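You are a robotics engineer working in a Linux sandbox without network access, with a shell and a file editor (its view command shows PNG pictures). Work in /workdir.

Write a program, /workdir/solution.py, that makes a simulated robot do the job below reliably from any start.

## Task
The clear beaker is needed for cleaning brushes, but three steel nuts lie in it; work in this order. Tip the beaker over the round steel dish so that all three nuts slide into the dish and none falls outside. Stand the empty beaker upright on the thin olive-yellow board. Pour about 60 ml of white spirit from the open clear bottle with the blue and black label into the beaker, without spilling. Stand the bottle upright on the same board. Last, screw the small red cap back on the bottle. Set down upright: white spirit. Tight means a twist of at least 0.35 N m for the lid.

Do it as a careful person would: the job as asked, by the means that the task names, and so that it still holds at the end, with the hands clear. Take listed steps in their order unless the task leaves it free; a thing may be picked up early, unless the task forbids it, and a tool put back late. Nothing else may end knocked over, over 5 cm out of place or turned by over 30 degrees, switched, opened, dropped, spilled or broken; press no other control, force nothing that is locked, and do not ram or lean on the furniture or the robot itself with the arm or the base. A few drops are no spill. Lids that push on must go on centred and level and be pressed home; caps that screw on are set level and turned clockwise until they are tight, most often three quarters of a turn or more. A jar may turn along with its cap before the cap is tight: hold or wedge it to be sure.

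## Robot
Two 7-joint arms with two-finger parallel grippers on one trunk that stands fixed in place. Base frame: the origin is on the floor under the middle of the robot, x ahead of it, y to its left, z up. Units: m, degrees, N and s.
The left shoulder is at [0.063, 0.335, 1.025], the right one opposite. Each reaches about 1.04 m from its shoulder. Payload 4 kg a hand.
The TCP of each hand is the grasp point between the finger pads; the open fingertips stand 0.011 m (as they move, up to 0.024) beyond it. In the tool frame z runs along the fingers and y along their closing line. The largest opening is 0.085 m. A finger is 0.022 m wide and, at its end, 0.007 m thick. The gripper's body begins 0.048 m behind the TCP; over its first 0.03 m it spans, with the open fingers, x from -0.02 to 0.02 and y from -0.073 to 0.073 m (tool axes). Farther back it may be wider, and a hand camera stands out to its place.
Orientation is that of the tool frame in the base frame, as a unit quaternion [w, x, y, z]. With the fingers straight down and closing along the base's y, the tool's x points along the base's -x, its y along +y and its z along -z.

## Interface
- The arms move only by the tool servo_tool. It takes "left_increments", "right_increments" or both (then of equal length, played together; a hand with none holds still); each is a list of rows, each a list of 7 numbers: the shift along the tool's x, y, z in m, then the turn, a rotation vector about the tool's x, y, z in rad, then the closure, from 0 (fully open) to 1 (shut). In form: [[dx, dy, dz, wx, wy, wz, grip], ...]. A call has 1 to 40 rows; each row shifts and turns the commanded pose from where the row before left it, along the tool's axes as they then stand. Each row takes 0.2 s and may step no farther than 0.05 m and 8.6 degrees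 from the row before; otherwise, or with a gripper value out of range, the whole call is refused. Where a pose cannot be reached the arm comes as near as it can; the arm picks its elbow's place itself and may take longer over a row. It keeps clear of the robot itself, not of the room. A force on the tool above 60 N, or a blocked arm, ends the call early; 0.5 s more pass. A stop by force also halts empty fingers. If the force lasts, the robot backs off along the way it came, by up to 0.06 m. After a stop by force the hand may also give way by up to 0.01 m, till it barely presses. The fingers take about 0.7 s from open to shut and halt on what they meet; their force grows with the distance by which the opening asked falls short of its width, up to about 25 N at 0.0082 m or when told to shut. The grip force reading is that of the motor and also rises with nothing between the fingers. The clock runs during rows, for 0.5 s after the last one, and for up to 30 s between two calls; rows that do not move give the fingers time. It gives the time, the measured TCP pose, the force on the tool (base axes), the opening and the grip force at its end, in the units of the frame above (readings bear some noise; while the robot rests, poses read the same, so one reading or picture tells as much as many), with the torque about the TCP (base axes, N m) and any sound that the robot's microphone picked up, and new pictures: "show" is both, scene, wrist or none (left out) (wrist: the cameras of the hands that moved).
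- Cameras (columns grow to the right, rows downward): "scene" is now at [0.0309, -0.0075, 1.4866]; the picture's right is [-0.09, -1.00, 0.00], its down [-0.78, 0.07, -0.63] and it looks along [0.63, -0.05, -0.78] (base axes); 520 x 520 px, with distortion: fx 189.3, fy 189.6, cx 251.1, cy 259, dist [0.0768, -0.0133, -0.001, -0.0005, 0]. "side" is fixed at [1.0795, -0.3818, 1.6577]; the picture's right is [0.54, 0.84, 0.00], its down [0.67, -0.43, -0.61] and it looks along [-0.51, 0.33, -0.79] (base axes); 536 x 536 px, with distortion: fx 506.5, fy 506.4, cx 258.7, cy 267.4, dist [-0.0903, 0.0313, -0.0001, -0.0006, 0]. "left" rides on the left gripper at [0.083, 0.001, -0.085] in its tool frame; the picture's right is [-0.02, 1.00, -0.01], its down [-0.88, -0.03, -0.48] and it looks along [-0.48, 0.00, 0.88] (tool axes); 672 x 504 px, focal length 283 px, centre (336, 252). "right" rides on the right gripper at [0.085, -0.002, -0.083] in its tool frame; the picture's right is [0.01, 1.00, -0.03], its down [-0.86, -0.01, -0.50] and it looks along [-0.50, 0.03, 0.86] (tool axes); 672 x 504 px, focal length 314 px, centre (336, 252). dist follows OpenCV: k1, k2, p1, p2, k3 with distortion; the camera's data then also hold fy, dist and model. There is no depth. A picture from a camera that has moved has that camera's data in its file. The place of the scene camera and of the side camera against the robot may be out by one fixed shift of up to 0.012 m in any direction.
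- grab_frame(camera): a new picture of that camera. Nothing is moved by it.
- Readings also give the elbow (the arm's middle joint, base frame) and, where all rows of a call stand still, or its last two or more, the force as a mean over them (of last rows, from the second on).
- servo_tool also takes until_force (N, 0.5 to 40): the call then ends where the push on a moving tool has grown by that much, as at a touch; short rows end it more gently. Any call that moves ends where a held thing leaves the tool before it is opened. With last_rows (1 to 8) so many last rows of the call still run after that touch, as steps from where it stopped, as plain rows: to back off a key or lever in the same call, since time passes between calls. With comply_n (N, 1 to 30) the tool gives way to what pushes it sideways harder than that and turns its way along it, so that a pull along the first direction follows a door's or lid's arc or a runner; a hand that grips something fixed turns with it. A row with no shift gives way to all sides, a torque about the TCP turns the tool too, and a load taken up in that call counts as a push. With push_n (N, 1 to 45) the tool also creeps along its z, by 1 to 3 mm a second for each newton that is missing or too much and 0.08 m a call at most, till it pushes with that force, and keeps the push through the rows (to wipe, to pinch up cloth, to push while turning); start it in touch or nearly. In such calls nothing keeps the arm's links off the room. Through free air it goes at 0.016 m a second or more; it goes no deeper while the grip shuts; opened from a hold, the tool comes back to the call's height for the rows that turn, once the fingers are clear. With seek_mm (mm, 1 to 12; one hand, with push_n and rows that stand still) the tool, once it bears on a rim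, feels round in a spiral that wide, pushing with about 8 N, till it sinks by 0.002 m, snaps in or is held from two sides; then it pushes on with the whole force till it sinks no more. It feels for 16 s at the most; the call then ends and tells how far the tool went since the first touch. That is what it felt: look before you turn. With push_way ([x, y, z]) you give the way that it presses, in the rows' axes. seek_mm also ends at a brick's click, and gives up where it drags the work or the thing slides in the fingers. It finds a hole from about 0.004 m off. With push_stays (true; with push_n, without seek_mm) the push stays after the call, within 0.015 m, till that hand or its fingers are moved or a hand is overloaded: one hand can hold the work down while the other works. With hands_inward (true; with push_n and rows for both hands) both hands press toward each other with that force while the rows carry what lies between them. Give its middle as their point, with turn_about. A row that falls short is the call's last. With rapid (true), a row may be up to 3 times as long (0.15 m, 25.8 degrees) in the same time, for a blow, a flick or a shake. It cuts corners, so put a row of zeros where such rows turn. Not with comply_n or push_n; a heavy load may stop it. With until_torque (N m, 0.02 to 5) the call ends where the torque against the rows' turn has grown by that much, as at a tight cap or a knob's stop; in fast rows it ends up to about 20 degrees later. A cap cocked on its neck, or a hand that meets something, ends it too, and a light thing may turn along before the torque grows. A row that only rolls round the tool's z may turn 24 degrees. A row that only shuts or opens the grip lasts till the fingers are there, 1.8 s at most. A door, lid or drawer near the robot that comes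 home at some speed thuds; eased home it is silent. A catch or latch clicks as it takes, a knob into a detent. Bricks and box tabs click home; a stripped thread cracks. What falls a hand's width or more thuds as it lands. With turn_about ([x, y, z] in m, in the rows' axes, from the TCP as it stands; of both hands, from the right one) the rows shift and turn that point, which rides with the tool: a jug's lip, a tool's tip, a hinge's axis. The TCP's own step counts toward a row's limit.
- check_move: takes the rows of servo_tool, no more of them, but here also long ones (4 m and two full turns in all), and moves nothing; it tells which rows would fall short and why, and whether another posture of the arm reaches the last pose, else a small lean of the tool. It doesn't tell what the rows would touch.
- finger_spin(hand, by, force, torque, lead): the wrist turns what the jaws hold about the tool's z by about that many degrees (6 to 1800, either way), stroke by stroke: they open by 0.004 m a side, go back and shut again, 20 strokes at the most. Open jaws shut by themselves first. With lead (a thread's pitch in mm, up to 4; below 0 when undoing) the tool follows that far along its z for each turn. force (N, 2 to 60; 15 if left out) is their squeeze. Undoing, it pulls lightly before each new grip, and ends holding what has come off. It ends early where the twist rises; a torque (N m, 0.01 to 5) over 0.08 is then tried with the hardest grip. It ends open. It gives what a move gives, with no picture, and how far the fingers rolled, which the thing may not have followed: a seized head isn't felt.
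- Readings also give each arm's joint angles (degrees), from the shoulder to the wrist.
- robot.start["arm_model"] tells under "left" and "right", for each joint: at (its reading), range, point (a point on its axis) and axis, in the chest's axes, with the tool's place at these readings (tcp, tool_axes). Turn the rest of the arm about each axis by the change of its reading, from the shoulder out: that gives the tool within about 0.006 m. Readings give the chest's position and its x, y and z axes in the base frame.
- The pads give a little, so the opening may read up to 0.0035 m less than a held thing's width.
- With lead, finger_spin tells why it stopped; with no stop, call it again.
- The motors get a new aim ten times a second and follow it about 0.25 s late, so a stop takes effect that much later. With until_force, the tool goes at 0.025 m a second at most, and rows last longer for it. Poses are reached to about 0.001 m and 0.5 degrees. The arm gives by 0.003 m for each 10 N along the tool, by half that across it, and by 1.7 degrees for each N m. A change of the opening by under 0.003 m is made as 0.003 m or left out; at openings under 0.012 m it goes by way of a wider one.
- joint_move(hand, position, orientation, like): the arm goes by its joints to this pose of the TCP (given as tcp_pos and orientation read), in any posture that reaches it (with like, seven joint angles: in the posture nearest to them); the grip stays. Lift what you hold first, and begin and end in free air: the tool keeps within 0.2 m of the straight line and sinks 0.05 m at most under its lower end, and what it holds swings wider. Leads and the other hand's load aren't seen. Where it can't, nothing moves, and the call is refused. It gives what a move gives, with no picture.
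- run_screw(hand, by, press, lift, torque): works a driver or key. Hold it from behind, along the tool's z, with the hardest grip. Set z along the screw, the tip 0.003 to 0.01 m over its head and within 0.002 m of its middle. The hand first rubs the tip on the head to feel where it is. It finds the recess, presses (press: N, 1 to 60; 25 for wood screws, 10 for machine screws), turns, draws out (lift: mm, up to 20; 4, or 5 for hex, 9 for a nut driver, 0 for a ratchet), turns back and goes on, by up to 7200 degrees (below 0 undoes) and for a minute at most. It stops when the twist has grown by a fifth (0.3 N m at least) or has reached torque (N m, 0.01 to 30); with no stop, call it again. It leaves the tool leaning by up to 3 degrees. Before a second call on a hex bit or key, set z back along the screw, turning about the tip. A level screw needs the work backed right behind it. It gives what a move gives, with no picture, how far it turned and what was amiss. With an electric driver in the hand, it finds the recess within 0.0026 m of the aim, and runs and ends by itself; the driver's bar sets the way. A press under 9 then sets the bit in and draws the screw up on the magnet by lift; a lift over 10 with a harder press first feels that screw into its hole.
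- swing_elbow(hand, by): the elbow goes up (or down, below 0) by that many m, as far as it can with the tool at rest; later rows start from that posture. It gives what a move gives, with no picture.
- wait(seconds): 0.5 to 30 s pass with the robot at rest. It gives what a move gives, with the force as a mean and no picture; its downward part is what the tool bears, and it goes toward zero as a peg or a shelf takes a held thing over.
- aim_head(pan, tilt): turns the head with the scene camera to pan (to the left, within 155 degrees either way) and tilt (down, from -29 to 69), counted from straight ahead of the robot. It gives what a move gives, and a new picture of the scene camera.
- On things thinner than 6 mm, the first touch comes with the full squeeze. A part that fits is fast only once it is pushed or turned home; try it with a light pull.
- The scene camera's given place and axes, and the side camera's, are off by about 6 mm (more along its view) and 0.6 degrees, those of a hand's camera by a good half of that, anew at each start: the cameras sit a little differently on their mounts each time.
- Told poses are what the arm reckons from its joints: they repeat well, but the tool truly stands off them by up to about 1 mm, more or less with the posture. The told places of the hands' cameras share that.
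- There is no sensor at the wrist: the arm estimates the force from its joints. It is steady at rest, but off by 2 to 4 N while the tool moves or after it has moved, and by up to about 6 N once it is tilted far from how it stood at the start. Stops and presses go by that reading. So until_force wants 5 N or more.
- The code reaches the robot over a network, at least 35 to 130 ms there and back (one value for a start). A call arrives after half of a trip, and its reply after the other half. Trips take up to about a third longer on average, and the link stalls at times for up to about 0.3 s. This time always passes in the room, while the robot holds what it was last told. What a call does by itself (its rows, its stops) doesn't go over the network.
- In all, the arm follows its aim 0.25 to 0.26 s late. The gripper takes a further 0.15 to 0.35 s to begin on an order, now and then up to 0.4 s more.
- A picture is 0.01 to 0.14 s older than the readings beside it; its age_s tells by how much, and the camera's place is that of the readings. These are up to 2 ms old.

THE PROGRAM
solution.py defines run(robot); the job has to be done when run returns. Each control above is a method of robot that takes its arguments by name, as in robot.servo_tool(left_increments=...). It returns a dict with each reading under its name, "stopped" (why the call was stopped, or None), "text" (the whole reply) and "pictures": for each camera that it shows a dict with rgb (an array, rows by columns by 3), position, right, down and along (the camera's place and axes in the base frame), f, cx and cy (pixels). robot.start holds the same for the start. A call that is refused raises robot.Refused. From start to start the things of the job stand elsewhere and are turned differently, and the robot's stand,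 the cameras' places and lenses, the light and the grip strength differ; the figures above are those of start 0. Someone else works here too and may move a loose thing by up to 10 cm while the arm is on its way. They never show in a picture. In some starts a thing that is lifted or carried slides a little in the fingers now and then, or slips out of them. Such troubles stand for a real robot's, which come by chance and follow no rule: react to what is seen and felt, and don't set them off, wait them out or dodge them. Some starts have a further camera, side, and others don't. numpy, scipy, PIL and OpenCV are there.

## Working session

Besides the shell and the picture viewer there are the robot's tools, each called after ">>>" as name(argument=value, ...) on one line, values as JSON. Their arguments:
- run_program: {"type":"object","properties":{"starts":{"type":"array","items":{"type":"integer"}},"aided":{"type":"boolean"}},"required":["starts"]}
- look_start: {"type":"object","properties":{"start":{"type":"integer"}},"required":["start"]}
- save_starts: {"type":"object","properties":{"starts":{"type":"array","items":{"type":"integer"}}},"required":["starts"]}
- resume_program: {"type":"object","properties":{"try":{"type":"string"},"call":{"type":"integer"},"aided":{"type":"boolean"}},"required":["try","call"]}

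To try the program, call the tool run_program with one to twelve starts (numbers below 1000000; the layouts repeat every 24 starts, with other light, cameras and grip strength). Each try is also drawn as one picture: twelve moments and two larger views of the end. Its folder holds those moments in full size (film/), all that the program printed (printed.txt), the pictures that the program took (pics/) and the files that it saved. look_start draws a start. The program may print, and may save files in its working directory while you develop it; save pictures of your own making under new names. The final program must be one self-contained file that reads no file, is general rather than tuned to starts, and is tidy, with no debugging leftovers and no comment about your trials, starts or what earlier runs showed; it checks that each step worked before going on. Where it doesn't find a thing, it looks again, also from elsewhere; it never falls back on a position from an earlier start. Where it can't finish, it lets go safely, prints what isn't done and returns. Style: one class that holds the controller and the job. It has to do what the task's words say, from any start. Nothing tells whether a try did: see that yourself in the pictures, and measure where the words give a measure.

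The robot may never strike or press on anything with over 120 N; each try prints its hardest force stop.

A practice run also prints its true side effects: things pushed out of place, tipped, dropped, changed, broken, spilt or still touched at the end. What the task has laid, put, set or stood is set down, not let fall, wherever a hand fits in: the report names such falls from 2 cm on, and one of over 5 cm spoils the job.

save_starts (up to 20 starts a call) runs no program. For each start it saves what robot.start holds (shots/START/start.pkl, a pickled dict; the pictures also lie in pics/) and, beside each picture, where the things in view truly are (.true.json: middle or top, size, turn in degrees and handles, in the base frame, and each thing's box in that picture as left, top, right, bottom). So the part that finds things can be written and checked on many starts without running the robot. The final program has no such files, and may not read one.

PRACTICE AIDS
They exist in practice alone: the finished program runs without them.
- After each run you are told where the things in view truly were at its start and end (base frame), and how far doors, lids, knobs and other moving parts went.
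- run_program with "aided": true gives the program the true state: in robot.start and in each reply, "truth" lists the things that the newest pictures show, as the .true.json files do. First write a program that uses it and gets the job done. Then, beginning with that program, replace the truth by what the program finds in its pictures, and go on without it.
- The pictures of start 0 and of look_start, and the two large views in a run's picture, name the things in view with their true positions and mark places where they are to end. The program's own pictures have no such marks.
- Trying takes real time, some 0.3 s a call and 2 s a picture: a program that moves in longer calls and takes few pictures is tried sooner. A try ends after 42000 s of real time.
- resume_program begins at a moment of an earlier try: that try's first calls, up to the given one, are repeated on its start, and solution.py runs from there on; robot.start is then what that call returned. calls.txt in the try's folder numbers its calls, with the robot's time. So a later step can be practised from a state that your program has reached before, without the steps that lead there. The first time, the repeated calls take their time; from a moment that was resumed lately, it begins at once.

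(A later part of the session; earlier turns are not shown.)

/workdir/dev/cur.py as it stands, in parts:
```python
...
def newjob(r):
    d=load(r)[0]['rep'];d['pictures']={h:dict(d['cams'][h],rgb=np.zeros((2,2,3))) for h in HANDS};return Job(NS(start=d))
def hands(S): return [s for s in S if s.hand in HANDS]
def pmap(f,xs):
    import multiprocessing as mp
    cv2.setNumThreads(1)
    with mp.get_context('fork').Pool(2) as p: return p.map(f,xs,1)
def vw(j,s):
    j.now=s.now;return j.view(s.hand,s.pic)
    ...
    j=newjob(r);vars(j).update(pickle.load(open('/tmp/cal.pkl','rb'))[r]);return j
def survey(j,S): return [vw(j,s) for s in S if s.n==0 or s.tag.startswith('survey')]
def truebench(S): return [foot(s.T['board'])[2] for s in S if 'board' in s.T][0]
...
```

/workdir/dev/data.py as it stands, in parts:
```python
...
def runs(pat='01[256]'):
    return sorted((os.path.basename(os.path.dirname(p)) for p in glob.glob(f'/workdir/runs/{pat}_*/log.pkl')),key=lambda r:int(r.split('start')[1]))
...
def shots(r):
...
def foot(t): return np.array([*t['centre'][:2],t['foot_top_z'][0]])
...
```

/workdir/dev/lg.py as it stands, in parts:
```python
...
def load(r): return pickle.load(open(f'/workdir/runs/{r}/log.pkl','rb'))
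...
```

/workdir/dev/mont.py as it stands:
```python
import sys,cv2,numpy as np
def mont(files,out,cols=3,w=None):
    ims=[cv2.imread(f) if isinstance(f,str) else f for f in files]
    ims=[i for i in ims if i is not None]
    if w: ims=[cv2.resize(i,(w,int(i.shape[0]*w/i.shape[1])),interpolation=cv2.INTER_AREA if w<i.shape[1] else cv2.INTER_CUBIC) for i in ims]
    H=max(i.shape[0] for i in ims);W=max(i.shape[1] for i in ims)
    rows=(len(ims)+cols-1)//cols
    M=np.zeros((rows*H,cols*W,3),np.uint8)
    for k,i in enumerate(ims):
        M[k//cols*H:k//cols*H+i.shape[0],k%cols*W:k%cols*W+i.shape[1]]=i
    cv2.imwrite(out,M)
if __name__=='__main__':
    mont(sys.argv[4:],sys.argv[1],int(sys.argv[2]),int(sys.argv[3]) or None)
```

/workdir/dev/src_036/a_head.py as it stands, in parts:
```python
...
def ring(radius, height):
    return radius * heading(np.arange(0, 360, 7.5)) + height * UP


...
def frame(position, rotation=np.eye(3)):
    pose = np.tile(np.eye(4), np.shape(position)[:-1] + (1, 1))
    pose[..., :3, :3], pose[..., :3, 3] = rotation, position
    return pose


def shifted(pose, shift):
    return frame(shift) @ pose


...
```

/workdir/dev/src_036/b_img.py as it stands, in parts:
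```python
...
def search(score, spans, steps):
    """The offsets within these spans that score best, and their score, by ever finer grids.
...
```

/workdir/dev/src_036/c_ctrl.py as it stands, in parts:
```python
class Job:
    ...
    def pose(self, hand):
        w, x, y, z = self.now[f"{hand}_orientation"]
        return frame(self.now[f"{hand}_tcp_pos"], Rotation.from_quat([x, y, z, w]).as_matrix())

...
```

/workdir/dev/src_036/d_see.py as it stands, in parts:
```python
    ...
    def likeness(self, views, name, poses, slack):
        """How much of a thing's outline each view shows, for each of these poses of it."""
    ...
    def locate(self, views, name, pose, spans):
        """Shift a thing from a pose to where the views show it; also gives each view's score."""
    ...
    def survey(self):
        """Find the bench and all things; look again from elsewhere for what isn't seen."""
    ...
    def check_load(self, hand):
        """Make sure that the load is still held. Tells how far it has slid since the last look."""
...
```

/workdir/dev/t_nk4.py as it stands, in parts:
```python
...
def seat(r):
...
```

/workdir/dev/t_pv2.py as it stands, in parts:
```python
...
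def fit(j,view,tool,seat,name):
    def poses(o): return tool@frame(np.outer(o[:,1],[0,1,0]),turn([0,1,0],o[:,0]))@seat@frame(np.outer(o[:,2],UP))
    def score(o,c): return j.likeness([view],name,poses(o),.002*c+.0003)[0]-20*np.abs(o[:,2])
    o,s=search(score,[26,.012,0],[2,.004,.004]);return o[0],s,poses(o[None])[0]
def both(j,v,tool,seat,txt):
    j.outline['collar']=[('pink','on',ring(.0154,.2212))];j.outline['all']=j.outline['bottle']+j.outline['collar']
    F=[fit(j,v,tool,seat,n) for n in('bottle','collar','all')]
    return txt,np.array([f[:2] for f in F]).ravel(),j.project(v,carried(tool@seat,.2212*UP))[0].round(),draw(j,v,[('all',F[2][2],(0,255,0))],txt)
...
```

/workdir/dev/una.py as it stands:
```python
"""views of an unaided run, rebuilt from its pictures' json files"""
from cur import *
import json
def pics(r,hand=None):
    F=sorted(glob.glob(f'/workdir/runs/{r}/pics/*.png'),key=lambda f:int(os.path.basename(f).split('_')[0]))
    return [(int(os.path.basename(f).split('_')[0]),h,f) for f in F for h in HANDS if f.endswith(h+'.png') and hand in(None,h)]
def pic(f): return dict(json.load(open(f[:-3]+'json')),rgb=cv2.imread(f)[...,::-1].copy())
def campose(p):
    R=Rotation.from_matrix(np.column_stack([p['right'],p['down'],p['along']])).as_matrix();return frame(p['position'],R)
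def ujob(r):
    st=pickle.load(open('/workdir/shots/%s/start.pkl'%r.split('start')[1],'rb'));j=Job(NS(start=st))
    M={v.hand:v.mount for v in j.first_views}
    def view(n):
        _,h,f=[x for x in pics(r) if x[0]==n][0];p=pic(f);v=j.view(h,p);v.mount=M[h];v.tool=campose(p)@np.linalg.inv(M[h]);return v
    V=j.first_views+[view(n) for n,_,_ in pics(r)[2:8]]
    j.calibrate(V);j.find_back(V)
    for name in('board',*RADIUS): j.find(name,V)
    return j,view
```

View /tmp/a.png

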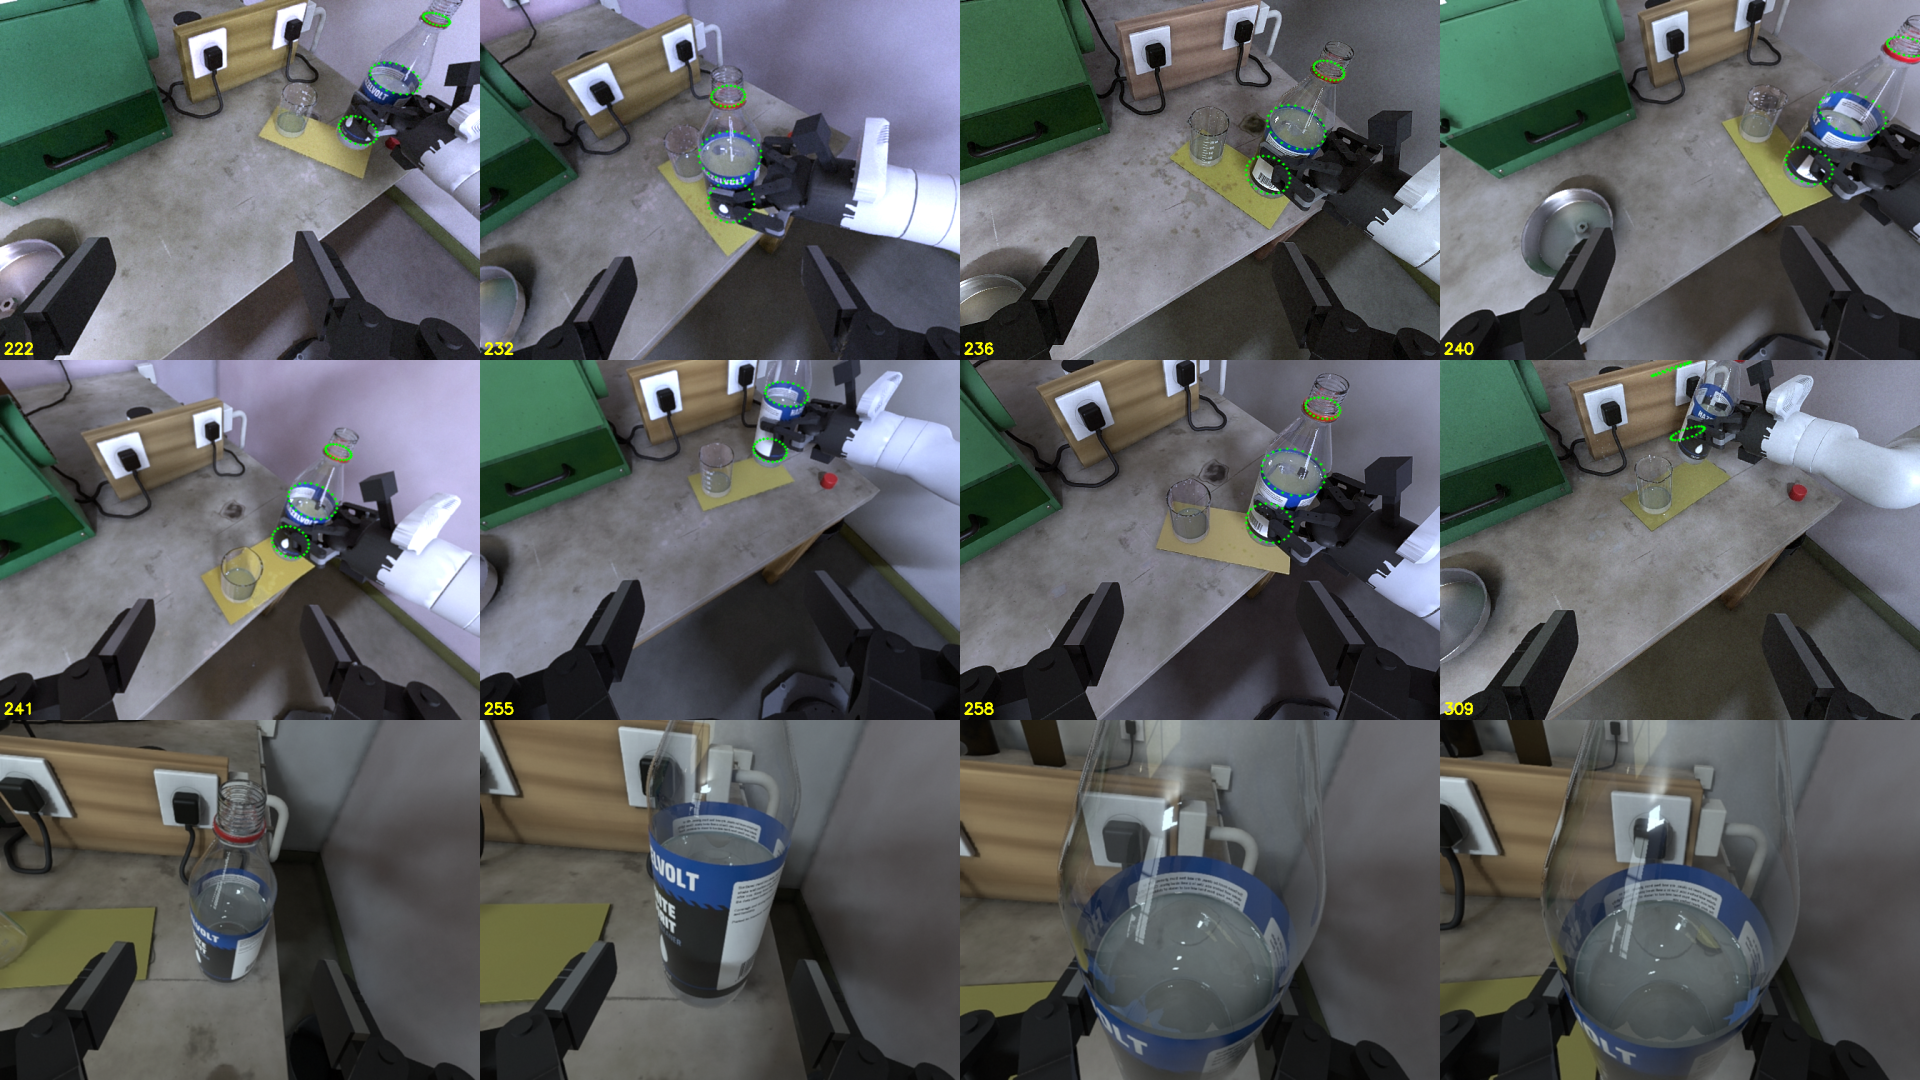

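```bash
cd /workdir/dev && cat > t_309.py <<'E'
from t_pv2 import *
import t_pv
j,view=ujob('036_start309');seat=np.linalg.inv(view(81).tool)@frame([.821,-.359,j.bench+.046])
print(both(j,view(207),view(206).tool,seat,'')[1:3])
j.load['right']=NS(name='bottle',seat=seat.copy(),slid=0.);j.now=dict(j.now,right_grip_width=.067)
for n in [n for n,_,_ in pics('036_start309','right') if 81<=n<=206]:
    v=view(n);j.look=lambda h:v;a=np.array(t_pv.fit(j,v,j.load['right'].seat,.067));j.check_load('right');print(n,j.load['right'].slid*1e3,a)
x=both(j,view(207),view(206).tool,j.load['right'].seat,'');print(x[1:3]);cv2.imwrite('/tmp/a.png',cv2.resize(x[3][:220,250:520],None,fx=3,fy=3))
E
python t_309.py
```

```text
(array([17.37,  0.39, 25.55,  0.01, 16.72,  0.23]), array([391., -36.]))
81 [0. 0.] [-1.36 -2.77  2.35  0.33 -0.31 -0.78  0.32  0.32]
84 [-4.55 -0.8 ] [-4.52 -0.8   0.03  0.26 -4.34 -0.5   0.26  0.17]
87 [-4.55 -0.8 ] [-0.63 -1.38  1.77  0.27  0.38  0.55  0.26  0.26]
90 [-4.55 -0.8 ] [-0.77 -1.42  1.67  0.26  0.2   0.2   0.24  0.24]
93 [-4.55 -0.8 ] [ 2.82  3.25 -2.17  0.17  1.24  1.27  0.17  0.17]
200 [-4.55 -0.8 ] [-2.87 -2.15  9.77  0.23 -0.38 -0.5   0.2   0.19]
204 [-4.55 -0.8 ] [-2.42 -0.86 12.96  0.2  -0.37 -0.48  0.2   0.19]
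206 [-4.55 -0.8 ] [-1.65 -1.3   3.02  0.24 -4.31 -7.13  0.21  0.2 ]
(array([16.87,  0.47, 24.75,  0.01, 16.77,  0.31]), array([389., -31.]))
```

View /tmp/a.png

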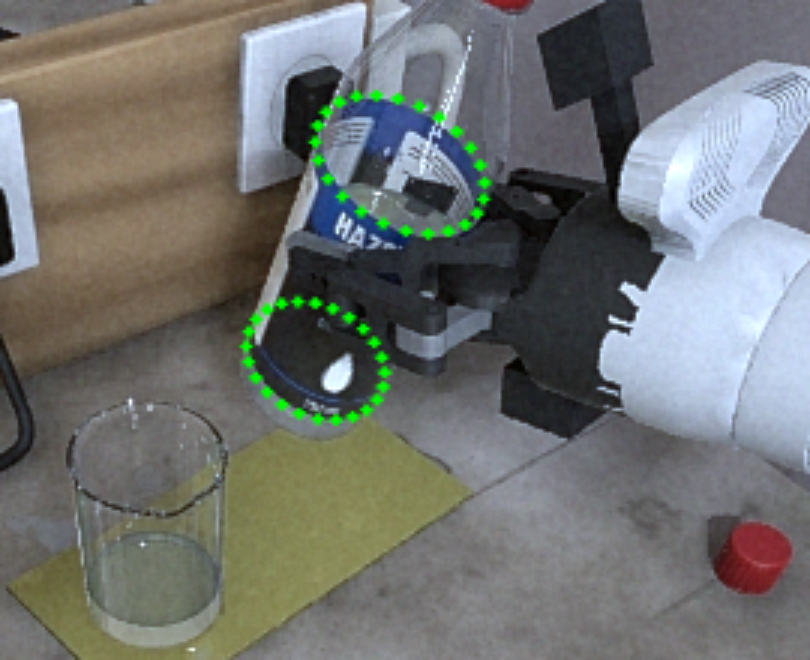

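```bash
cd /workdir/dev; cat > t_pv3.py <<'E'
from una import *
np.set_printoptions(precision=2,suppress=True,linewidth=200)
def outl(j):
    j.outline['on']=j.outline['bottle']+[('pink','on',ring(.0154,.2212))]
    j.outline['edge']=j.outline['bottle']+[('red','above',ring(.017,.2185))]
    j.outline['pedge']=j.outline['bottle']+[('pink','above',ring(.017,.2185))]
NM=('bottle','on','edge','pedge')
def fit(j,view,seat,width):
    outl(j);tool=view.tool@np.diag([1,(width+.0025)/.076,1,1]);out=[]
    axes=np.array([seat[:3,2],np.cross([0,1,0],seat[:3,2])])
    for name in NM:
        def score(o,c): return j.likeness([view],name,tool@shifted(seat,o@axes),.0015*c+.0003)[0]*np.exp(-np.sum((o/[.08,.02])**2,axis=1))
        o,s=search(score,[.051,.009],[.003,.003]);s0=search(score,[0,0],[.0007,.0007])[1];out+=[o[0]*1e3*(s>1.25*s0),s]
    return np.array(out)
def one(r):
    L=load(r);ST={e['n']:e.get('state') for e in L};j=newjob(r);out=[];S=hands(shots(r))
    for s in S:
        if s.hand=='right' and s.tag.endswith('check_load/look') and 'bottle' in s.T:
            vars(j).update(pickle.loads(ST[s.n-1]));l=j.load['right']
            if l.name=='bottle': out.append(fit(j,vw(j,s),l.seat,s.now['right_grip_width']))
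    if not out: return
    outl(j);V=survey(j,S);t=foot([s.T['bottle'] for s in S if 'bottle' in s.T][0]);F=[]
    for name in NM:
        p,sc=j.locate(V,name,frame([*t[:2],j.bench]),(.012,.012));F+=[np.linalg.norm(p-t)*1e3,np.sort(sc)[-2]]
    return np.array(out),F
if __name__=='__main__':
    R=[x for x in pmap(one,runs('02[67]')+runs('03[15]')) if x];a=np.vstack([x[0] for x in R]);f=np.array([x[1] for x in R])
    print('hand min',a.min(0),'max',a.max(0),'n>10',(abs(a[:,::2])>10).sum(0));print('find min',f.min(0),'max',f.max(0))
    j,view=ujob('036_start302');seat=np.linalg.inv(view(86).tool)@frame([.764,-.285,j.bench+.046])
    for n in(86,89): print(n,fit(j,view(n),seat,.067))
    V=[view(n) for n in(109,111,114,116,118,120)]
    for name in NM: print(name,j.locate(V,name,frame([.854,-.249,j.bench]),(.012,.012)))
E
time python t_pv3.py
```

```text
hand min [-17.27   0.11 -17.27   0.08 -17.27   0.08 -17.27   0.08] max [6.13 0.43 6.13 0.29 6.13 0.29 6.13 0.29] n>10 [1 1 1 1]
find min [0.38 0.   1.01 0.   0.42 0.   0.58 0.  ] max [5.25 0.58 6.2  0.41 4.23 0.46 6.6  0.47]
86 [-0.    0.14 -0.    0.09 -0.    0.09 -0.    0.09]
89 [-32.92   0.07 -46.47   0.11 -45.     0.14 -45.25   0.16]
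bottle (array([ 0.85, -0.25,  0.77]), array([0.09, 0.02, 0.02, 0.25, 0.3 , 0.3 ]))
on (array([ 0.85, -0.25,  0.77]), array([0.06, 0.02, 0.02, 0.17, 0.2 , 0.2 ]))
edge (array([ 0.85, -0.25,  0.77]), array([0.06, 0.02, 0.02, 0.17, 0.2 , 0.2 ]))
pedge (array([ 0.85, -0.25,  0.77]), array([0.06, 0.03, 0.03, 0.17, 0.2 , 0.2 ]))
real	0m44.876s
user	1m8.736s
sys	0m2.213s
```

```bash
cd /workdir/dev && sed -i "s/s.tag.startswith('survey')/'survey' in s.tag/" cur.py && cat > t_pv4.py <<'E'
from t_pv3 import *
import t_pv2
def one(r):
    L=load(r);ST={e['n']:e.get('state') for e in L};j=newjob(r);S=hands(shots(r));F=[]
    s=[s for s in S if s.hand=='left' and s.tag.endswith('stand_bottle/put_on_board/look')]
    if not s: return
    s=s[0];vars(j).update(pickle.loads(ST[s.n-1]));outl(j);V=survey(j,S)[:8];t=foot([s.T['bottle'] for s in S if 'bottle' in s.T][0]);v=vw(j,s)
    for name in('bottle','on','pedge'):
        p,sc=j.locate(V,name,frame([*t[:2],j.bench]),(.012,.012));F+=[np.linalg.norm(p-t)*1e3,np.sort(sc)[-2],*t_pv2.fit(j,v,j.pose('right'),j.load['right'].seat,name)[:2]]
    return F
if __name__=='__main__':
    f=np.array([x for x in pmap(one,runs('02[67]')+runs('03[15]')) if x]);print(len(f));print(np.percentile(f,[0,10,50,100],axis=0).reshape(4,3,4).transpose(1,0,2))
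E
python t_pv4.py
```

```text
37
[[[ 0.25  0.37 -3.84  0.24]
  [ 1.03  0.39 -1.26  0.36]
  [ 1.79  0.52  0.2   0.46]
  [ 3.78  0.59  2.01  0.6 ]]

 [[ 0.97  0.26 -1.07  0.28]
  [ 1.43  0.3  -0.5   0.3 ]
  [ 2.1   0.38  0.29  0.36]
  [ 4.01  0.46  1.88  0.46]]

 [[ 0.57  0.27 -0.87  0.32]
  [ 0.78  0.37 -0.59  0.36]
  [ 1.76  0.44  0.14  0.43]
  [ 3.54  0.56  1.7   0.54]]]
```

```bash
cd /workdir/dev && cat > t_pv5.py <<'E'
from t_pv3 import *
import collections
def one(r):
    L=load(r);ST={e['n']:e.get('state') for e in L};j=newjob(r);S=hands(shots(r));out=[];prev=None
    for s in S:
        kind=[k for k in('pour/take/approach/look','stand_bottle/put_on_board/look','cap_bottle/approach/look','step_back/look') if s.tag.endswith(k)]
        if not kind or 'bottle' not in s.T or ('put_on' in s.tag and s.hand=='left'): continue
        vars(j).update(pickle.loads(ST[s.n-1]));outl(j);v=vw(j,s);V=[v]
        if prev and prev[0]==kind[0] and s.n-prev[2]<=2: V=[prev[1],v]
        prev=kind[0],v,s.n;row=[];P=frame(j.at['bottle'])
        for name in('bottle','pedge'):
            p,sc=j.locate(V,name,P,(.008,.008));q,(t,)=j.locate(V[-1:],name,P,(.11,.11));e=(p-foot(s.T['bottle']))*1e3
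            row+=[np.hypot(*e[:2]),e[2],sc[-1],sc[-1]/t if np.linalg.norm(q-p)>.01 else 1]
        out.append((kind[0][:12]+str(len(V)),row))
    return out
if __name__=='__main__':
    D=collections.defaultdict(list)
    for k,row in sum(pmap(one,runs('02[67]')+runs('03[15]')),[]): D[k].append(row)
    for k,a in D.items(): print(k,len(a),'min',np.min(a,0),'med',np.median(a,0)[[0,1,4,5]],'max',np.max(a,0)[[0,1,4,5]])
E
time python t_pv5.py
```

```text
pour/take/ap1 37 min [ 0.47 -2.55  0.3   1.    0.26 -0.97  0.36  1.  ] med [1.56 1.99 1.3  0.81] max [3.89 3.46 2.8  2.77]
pour/take/ap2 37 min [ 0.29 -1.48  0.34  1.    0.44 -1.26  0.22  1.  ] med [0.98 0.12 1.   0.11] max [2.69 2.25 3.09 2.41]
stand_bottle1 37 min [ 0.09 -1.13  0.46  1.    0.18 -1.15  0.26  1.  ] med [0.96 0.06 1.04 0.34] max [3.25 1.54 3.28 3.12]
cap_bottle/a1 37 min [ 0.74  0.47  0.43  1.    0.5  -0.8   0.4   1.  ] med [1.52 1.4  1.33 0.56] max [3.02 4.54 3.07 2.2 ]
cap_bottle/a2 37 min [ 0.13 -1.05  0.54  1.    0.34 -0.79  0.14  0.76] med [ 0.74 -0.23  0.91  0.09] max [2.28 0.82 3.12 3.64]
step_back/lo1 37 min [ 0.09 -2.51  0.41  1.    0.57 -3.38  0.41  1.  ] med [ 2.19 -0.31  3.43 -1.58] max [10.01  0.98 10.01 -0.52]
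step_back/lo2 37 min [ 0.09 -2.8   0.05  0.26  0.14 -2.08  0.17  1.  ] med [ 1.39 -0.12  1.1  -0.41] max [10.37  1.45  2.31  1.09]
real	0m39.450s
user	1m14.702s
sys	0m0.758s
```

```bash
cd /workdir && ls && ls dev | head -100
```

```text
dev
pics
runs
shots
solution.py
src
start0
build.sh
cur.py
data.py
dry.py
e1.py
e2.py
e3.py
e4.py
e5.py
e6.py
e7.py
ed.py
final_036.py
geo.py
lg.py
lib.py
m1.py
mont.py
src_031
src_036
state.py
summ.py
summ2.py
t10.py
t2.py
t3.py
t4.py
t5.py
t6.py
t7.py
t8.py
t9.py
t_302.py
t_309.py
t_back.py
t_brd.py
t_c2.py
t_cal.py
t_cap.py
t_col.py
t_dim.py
t_dish.py
t_ext.py
t_fing.py
t_g.py
t_g2.py
t_g3.py
t_gb.py
t_gc.py
t_glob.py
t_gn.py
t_gv.py
t_hand.py
t_kin.py
t_lie.py
t_neck.py
t_neck2.py
t_neck3.py
t_neck4.py
t_nk2.py
t_nk3.py
t_nk4.py
t_nut.py
t_ol.py
t_pv.py
t_pv2.py
t_pv3.py
t_pv4.py
t_pv5.py
t_q.py
t_spot.py
t_sv.py
t_tip.py
t_trk.py
t_two.py
una.py
wrap.py
wrap_stub.py
x1.py
x_both.py
x_drop.py
x_flip.py
x_mis.py
x_piv.py
x_piv2.py
x_sq.py
```

```bash
cd /workdir && cat src/a_head.py src/b_img.py
```

```text
"""Empty a beaker into a dish, fill it with 60 ml of white spirit and cap the bottle.

The left hand handles the beaker, watches the pour and steadies the bottle; the right hand
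pours and screws the cap on. All places come from the two hand cameras. Lengths are in metres,
angles in degrees. A pose is a 4 x 4 matrix in the base frame; a thing's own frame lies in the
middle of its foot, with z along its axis.
"""
import time
from itertools import combinations, product
from types import SimpleNamespace

import cv2
import numpy as np
from scipy.ndimage import gaussian_filter1d
from scipy.optimize import least_squares
from scipy.spatial.transform import Rotation, Slerp

HANDS = ("left", "right")
OTHER = {"left": "right", "right": "left"}
UP = np.array([0.0, 0.0, 1.0])

RADIUS = {"beaker": 0.0355, "dish": 0.074, "bottle": 0.038, "cap": 0.0175}
HEIGHT = {"beaker": 0.095, "dish": 0.042, "bottle": 0.243, "cap": 0.022}
BOARD_SIZE = (0.113, 0.24, 0.004)
MOUTH = {"beaker": 0.035, "bottle": 0.0125}
CAP_SEAT = 0.227
TIGHT = 0.37

JAW_SPAN = 0.085
STAND_OFF = 0.07
CARRY_HEIGHT = 0.046

DOSE = 60
ML_PER_METRE = 3330
AFTERFLOW_TIME = 0.9

# Where each hand looks at the bench from: (place, yaw, pitch). It rests at the first.
LOOKOUTS = {
    "right": [((0.50, -0.33, 1.10), 0, 50), ((0.50, -0.10, 1.08), 25, 35),
              ((0.53, -0.12, 1.10), -15, 60)],
    "left": [((0.50, 0.36, 1.08), 0, 50), ((0.52, 0.10, 1.05), -35, 35),
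             ((0.55, 0.16, 1.04), 10, 60)]}
# Grasps from the side: (height over the foot, pitch), the best first.
BEAKER_GRASPS = [(0.053, 20), (0.058, 30)]
BOTTLE_GRASPS = [(0.10, 12), (0.11, 22)]
STEADYING_GRASPS = [(0.085, 12), (0.11, 15), (0.125, 25)]
# Grasps on the cap: (pitch, turn of one stroke).
CAP_GRASPS = [(90, 160), (75, 120), (60, 90), (50, 80), (45, 70), (40, 60)]
# Tipping: (tilt, height of the lip over the receiver's foot, lip short of its middle).
TIP_STAGES = np.array([
    (0, 0.144, 0.11), (30, 0.116, 0.06), (60, 0.092, 0.03), (75, 0.08, 0.022), (90, 0.069, 0.02),
    (100, 0.058, 0.02), (110, 0.05, 0.02), (122, 0.047, 0.02)])
POUR_STAGES = np.array([
    (0, 0.285, 0.11), (30, 0.255, 0.05), (50, 0.197, 0.02), (60, 0.165, 0.013),
    (70, 0.132, 0.009), (78, 0.117, 0.008), (86, 0.113, 0.008), (100, 0.112, 0.008)])

# Circles by which the things are recognised: (colour, where it lies, radius, height).
RINGS = {"beaker": [("dark", "on", 0.0347, 0.0942)],
         "nut": [("dark", "beside", 0.0045, 0.011), ("dark", "beside", 0.0095, 0.011)],
         "dish": [("dark", "beside", 0.0745, 0.042)],
         "bottle": [("dark", "above", 0.0376, 0.022), ("blue", "below", 0.0376, 0.14)],
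         "collar": [("pink", "on", 0.0154, 0.2212)],
         "neck": [("red", "on", 0.0154, 0.2212), ("dark", "on", 0.0125, 0.2425)],
         "cap": [("red", "above", 0.0167, 0.001), ("red", "below", 0.016, 0.0205)]}
CONTRAST = {"dark": 0.2, "blue": 0.25, "red": 0.7, "pink": 0.35, "olive": 0.5}
# Edges of an open finger's pad in the tool frame, each with the brighter side to its right.
PAD_EDGES = np.array([
    [(11, 43.9, -24), (11, 43.9, 7)], [(11, 49, -2), (11, 49, -24)],
    [(11, 48.2, -26), (11, 44.7, -26)], [(-11, 42.5, 7), (-11, 42.5, -18)],
    [(7, 42.5, 11.3), (-7, 42.5, 11.3)]]) / 1000
# Spheres (x, y, z, radius) round the wrist, knuckles, fingers and cameras, in the tool frame.
HAND_SPHERES = np.array(
    [[0, 0, z, 0.044] for z in (-0.11, -0.15, -0.19, -0.23, -0.27)]
    + [[0, 0, -0.31, 0.055], [0.088, 0, -0.093, 0.025], [-0.048, 0, -0.095, 0.026]]
    + [[x, side * y, z, r] for side in (-1, 1) for x, y, z, r in (
        (0, 0.053, -0.068, 0.023), (0, 0.055, -0.04, 0.021), (0, 0.047, -0.018, 0.012),
        (0, 0.045, 0.002, 0.011), (0.065, 0.028, -0.15, 0.022))])
# The same for the things that are carried, in their own frames.
LOAD_SPHERES = {
    name: np.array([[(r - 0.004) * np.cos(a), (r - 0.004) * np.sin(a), z, 0.004]
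                    for z, r in rings for a in np.arange(12) * np.pi / 6])
    for name, rings in {
        "beaker": [(z, 0.037) for z in (0.004, 0.026, 0.048, 0.07, 0.091)],
        "bottle": [(0.004, 0.038), (0.05, 0.038), (0.1, 0.038), (0.155, 0.038), (0.18, 0.029),
                   (0.2, 0.02), (0.222, 0.0175), (0.239, 0.014)],
        "cap": [(0.004, 0.0175)]}.items()}


def unit(vector):
    return vector / np.linalg.norm(vector, axis=-1, keepdims=True)


def heading(angle):
    """Level unit vector(s) at this azimuth."""
    angle = np.radians(angle)
    return np.stack([np.cos(angle), np.sin(angle), np.zeros_like(angle)], axis=-1)


def ring(radius, height):
    return radius * heading(np.arange(0, 360, 7.5)) + height * UP


def azimuth(vector):
    return np.degrees(np.arctan2(vector[..., 1], vector[..., 0]))


def turn(axis, angle):
    return Rotation.from_rotvec(np.multiply.outer(angle, axis), degrees=True).as_matrix()


def frame(position, rotation=np.eye(3)):
    pose = np.tile(np.eye(4), np.shape(position)[:-1] + (1, 1))
    pose[..., :3, :3], pose[..., :3, 3] = rotation, position
    return pose


def shifted(pose, shift):
    return frame(shift) @ pose


def turned(pose, point, axis, angle):
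    """The pose after a turn about an axis through a point."""
    return frame(point, turn(axis, angle)) @ frame(-point) @ pose


def aim(yaw, pitch):
    """Tool orientation with the camera on top, pointing to yaw and down by pitch."""
    level = np.array([[0.0, 0.0, 1.0], [0.0, -1.0, 0.0], [1.0, 0.0, 0.0]])
    return turn(UP, yaw) @ turn([0, 1, 0], pitch) @ level


def pointing(pose):
    """The yaw of a tool whose jaws close level."""
    return azimuth(pose[:3, 1]) + 90


def backed(pose, distance, rise=0.0):
    """The pose drawn back level from where the fingers point, and raised."""
    return shifted(pose, rise * UP - distance * heading(pointing(pose)))


def carried(pose, points):
    """Points given in the frame(s) of a pose, in the base frame."""
    return points @ np.swapaxes(pose[..., :3, :3], -1, -2) + pose[..., None, :3, 3]


def gap(first, second):
    """Distance and angle between two poses."""
    cosine = (np.sum(first[:3, :3] * second[:3, :3]) - 1) / 2
    return (np.linalg.norm(first[:3, 3] - second[:3, 3]),
            np.degrees(np.arccos(np.clip(cosine, -1, 1))))


def mileage(way, step, swing):
    """Steps of at most this length and angle that it takes to get to each pose of a way."""
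    legs = [max(np.max(np.divide(gap(a, b), (step, swing))), 1e-6) for a, b in zip(way, way[1:])]
    return np.concatenate([[0.0], np.cumsum(legs)])


def between(way, marks, at):
    """Poses interpolated along a way whose own poses lie at the given marks."""
    way, at = np.asarray(way), np.clip(at, marks[0], marks[-1])
    poses = np.tile(np.eye(4), (len(at), 1, 1))
    poses[:, :3, :3] = Slerp(marks, Rotation.from_matrix(way[:, :3, :3]))(at).as_matrix()
    for axis in range(3):
        poses[:, axis, 3] = np.interp(at, marks, way[:, axis, 3])
    return poses


def dense(way):
    marks = mileage(way, 0.015, 8)
    return between(way, marks, np.linspace(0, marks[-1], int(marks[-1]) + 2))


def cheapest(plans):
    """The choice with the least cost among (cost, choice) pairs."""
    cost, choice = min(plans, key=lambda plan: plan[0])
    if cost > 60:
        raise RuntimeError("there is no room for the arm")
    return choice


def blurred(image, sigma):
    return cv2.GaussianBlur(image, (0, 0), sigma)


def ramp(value, low, high):
    return np.clip((value - low) / (high - low), 0, 1)


def tint(rgb, colour):
    """How well each pixel of a picture, scaled to the bench's colour, matches a colour."""
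    red, green, blue = np.moveaxis(np.log(blurred(rgb, 0.8) + 0.05), -1, 0)
    if colour == "red":
        return ramp(red - green, 0.3, 0.8)
    if colour == "pink":
        return ramp(red - green, 0, 0.8)
    if colour == "blue":
        return ramp(blue - red, 0.2, 1.5)
    if colour == "green":
        return ramp(green - red, 0.25, 0.55) * (green > blue)
    if colour == "olive":
        yellow = green - blue - 1.5 * np.maximum(np.abs(red - green) - 0.1, 0)
        return ramp(yellow, 0.05, 0.3) * ramp(green, -0.9, -0.45)
    return -(red + green) / 2


def lattice(xs, ys, z):
    return np.stack(np.broadcast_arrays(xs[:, None], ys[None, :], z), axis=-1)


def lookup(image, pixels):
    """An image's values at an array of pixels; nan outside the picture."""
    table = np.clip(pixels, -9, 9999).astype(np.float32).reshape(len(pixels), -1, 2)
    values = cv2.remap(image, table, None, cv2.INTER_LINEAR, borderValue=(np.nan,) * 4)
    return values.reshape(pixels.shape[:-1] + image.shape[2:])


def search(score, spans, steps):
    """The offsets within these spans that score best, and their score, by ever finer grids.

    The score is given the offsets and the grid's coarseness, which falls from one toward zero.
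    """
    counts = np.ceil(np.divide(spans, steps))
    grid = np.multiply(steps, list(product(*(np.arange(-count, count + 1) for count in counts))))
    around = np.multiply(steps, list(product((-1, 0, 1), repeat=len(steps))))
    for level, kept in enumerate((24, 12, 6, 3, 2, 2, 1, 1, 1, 1)):
        parts = np.array_split(grid, len(grid) // 1000 + 1)
        scores = np.concatenate([score(part, 0.7**level) for part in parts])
        best = grid[np.argsort(-scores)[:kept]]
        grid = (best[:, None] + 0.7 ** (level + 1) * around).reshape(-1, len(steps))
    return best[0], scores.max()
```

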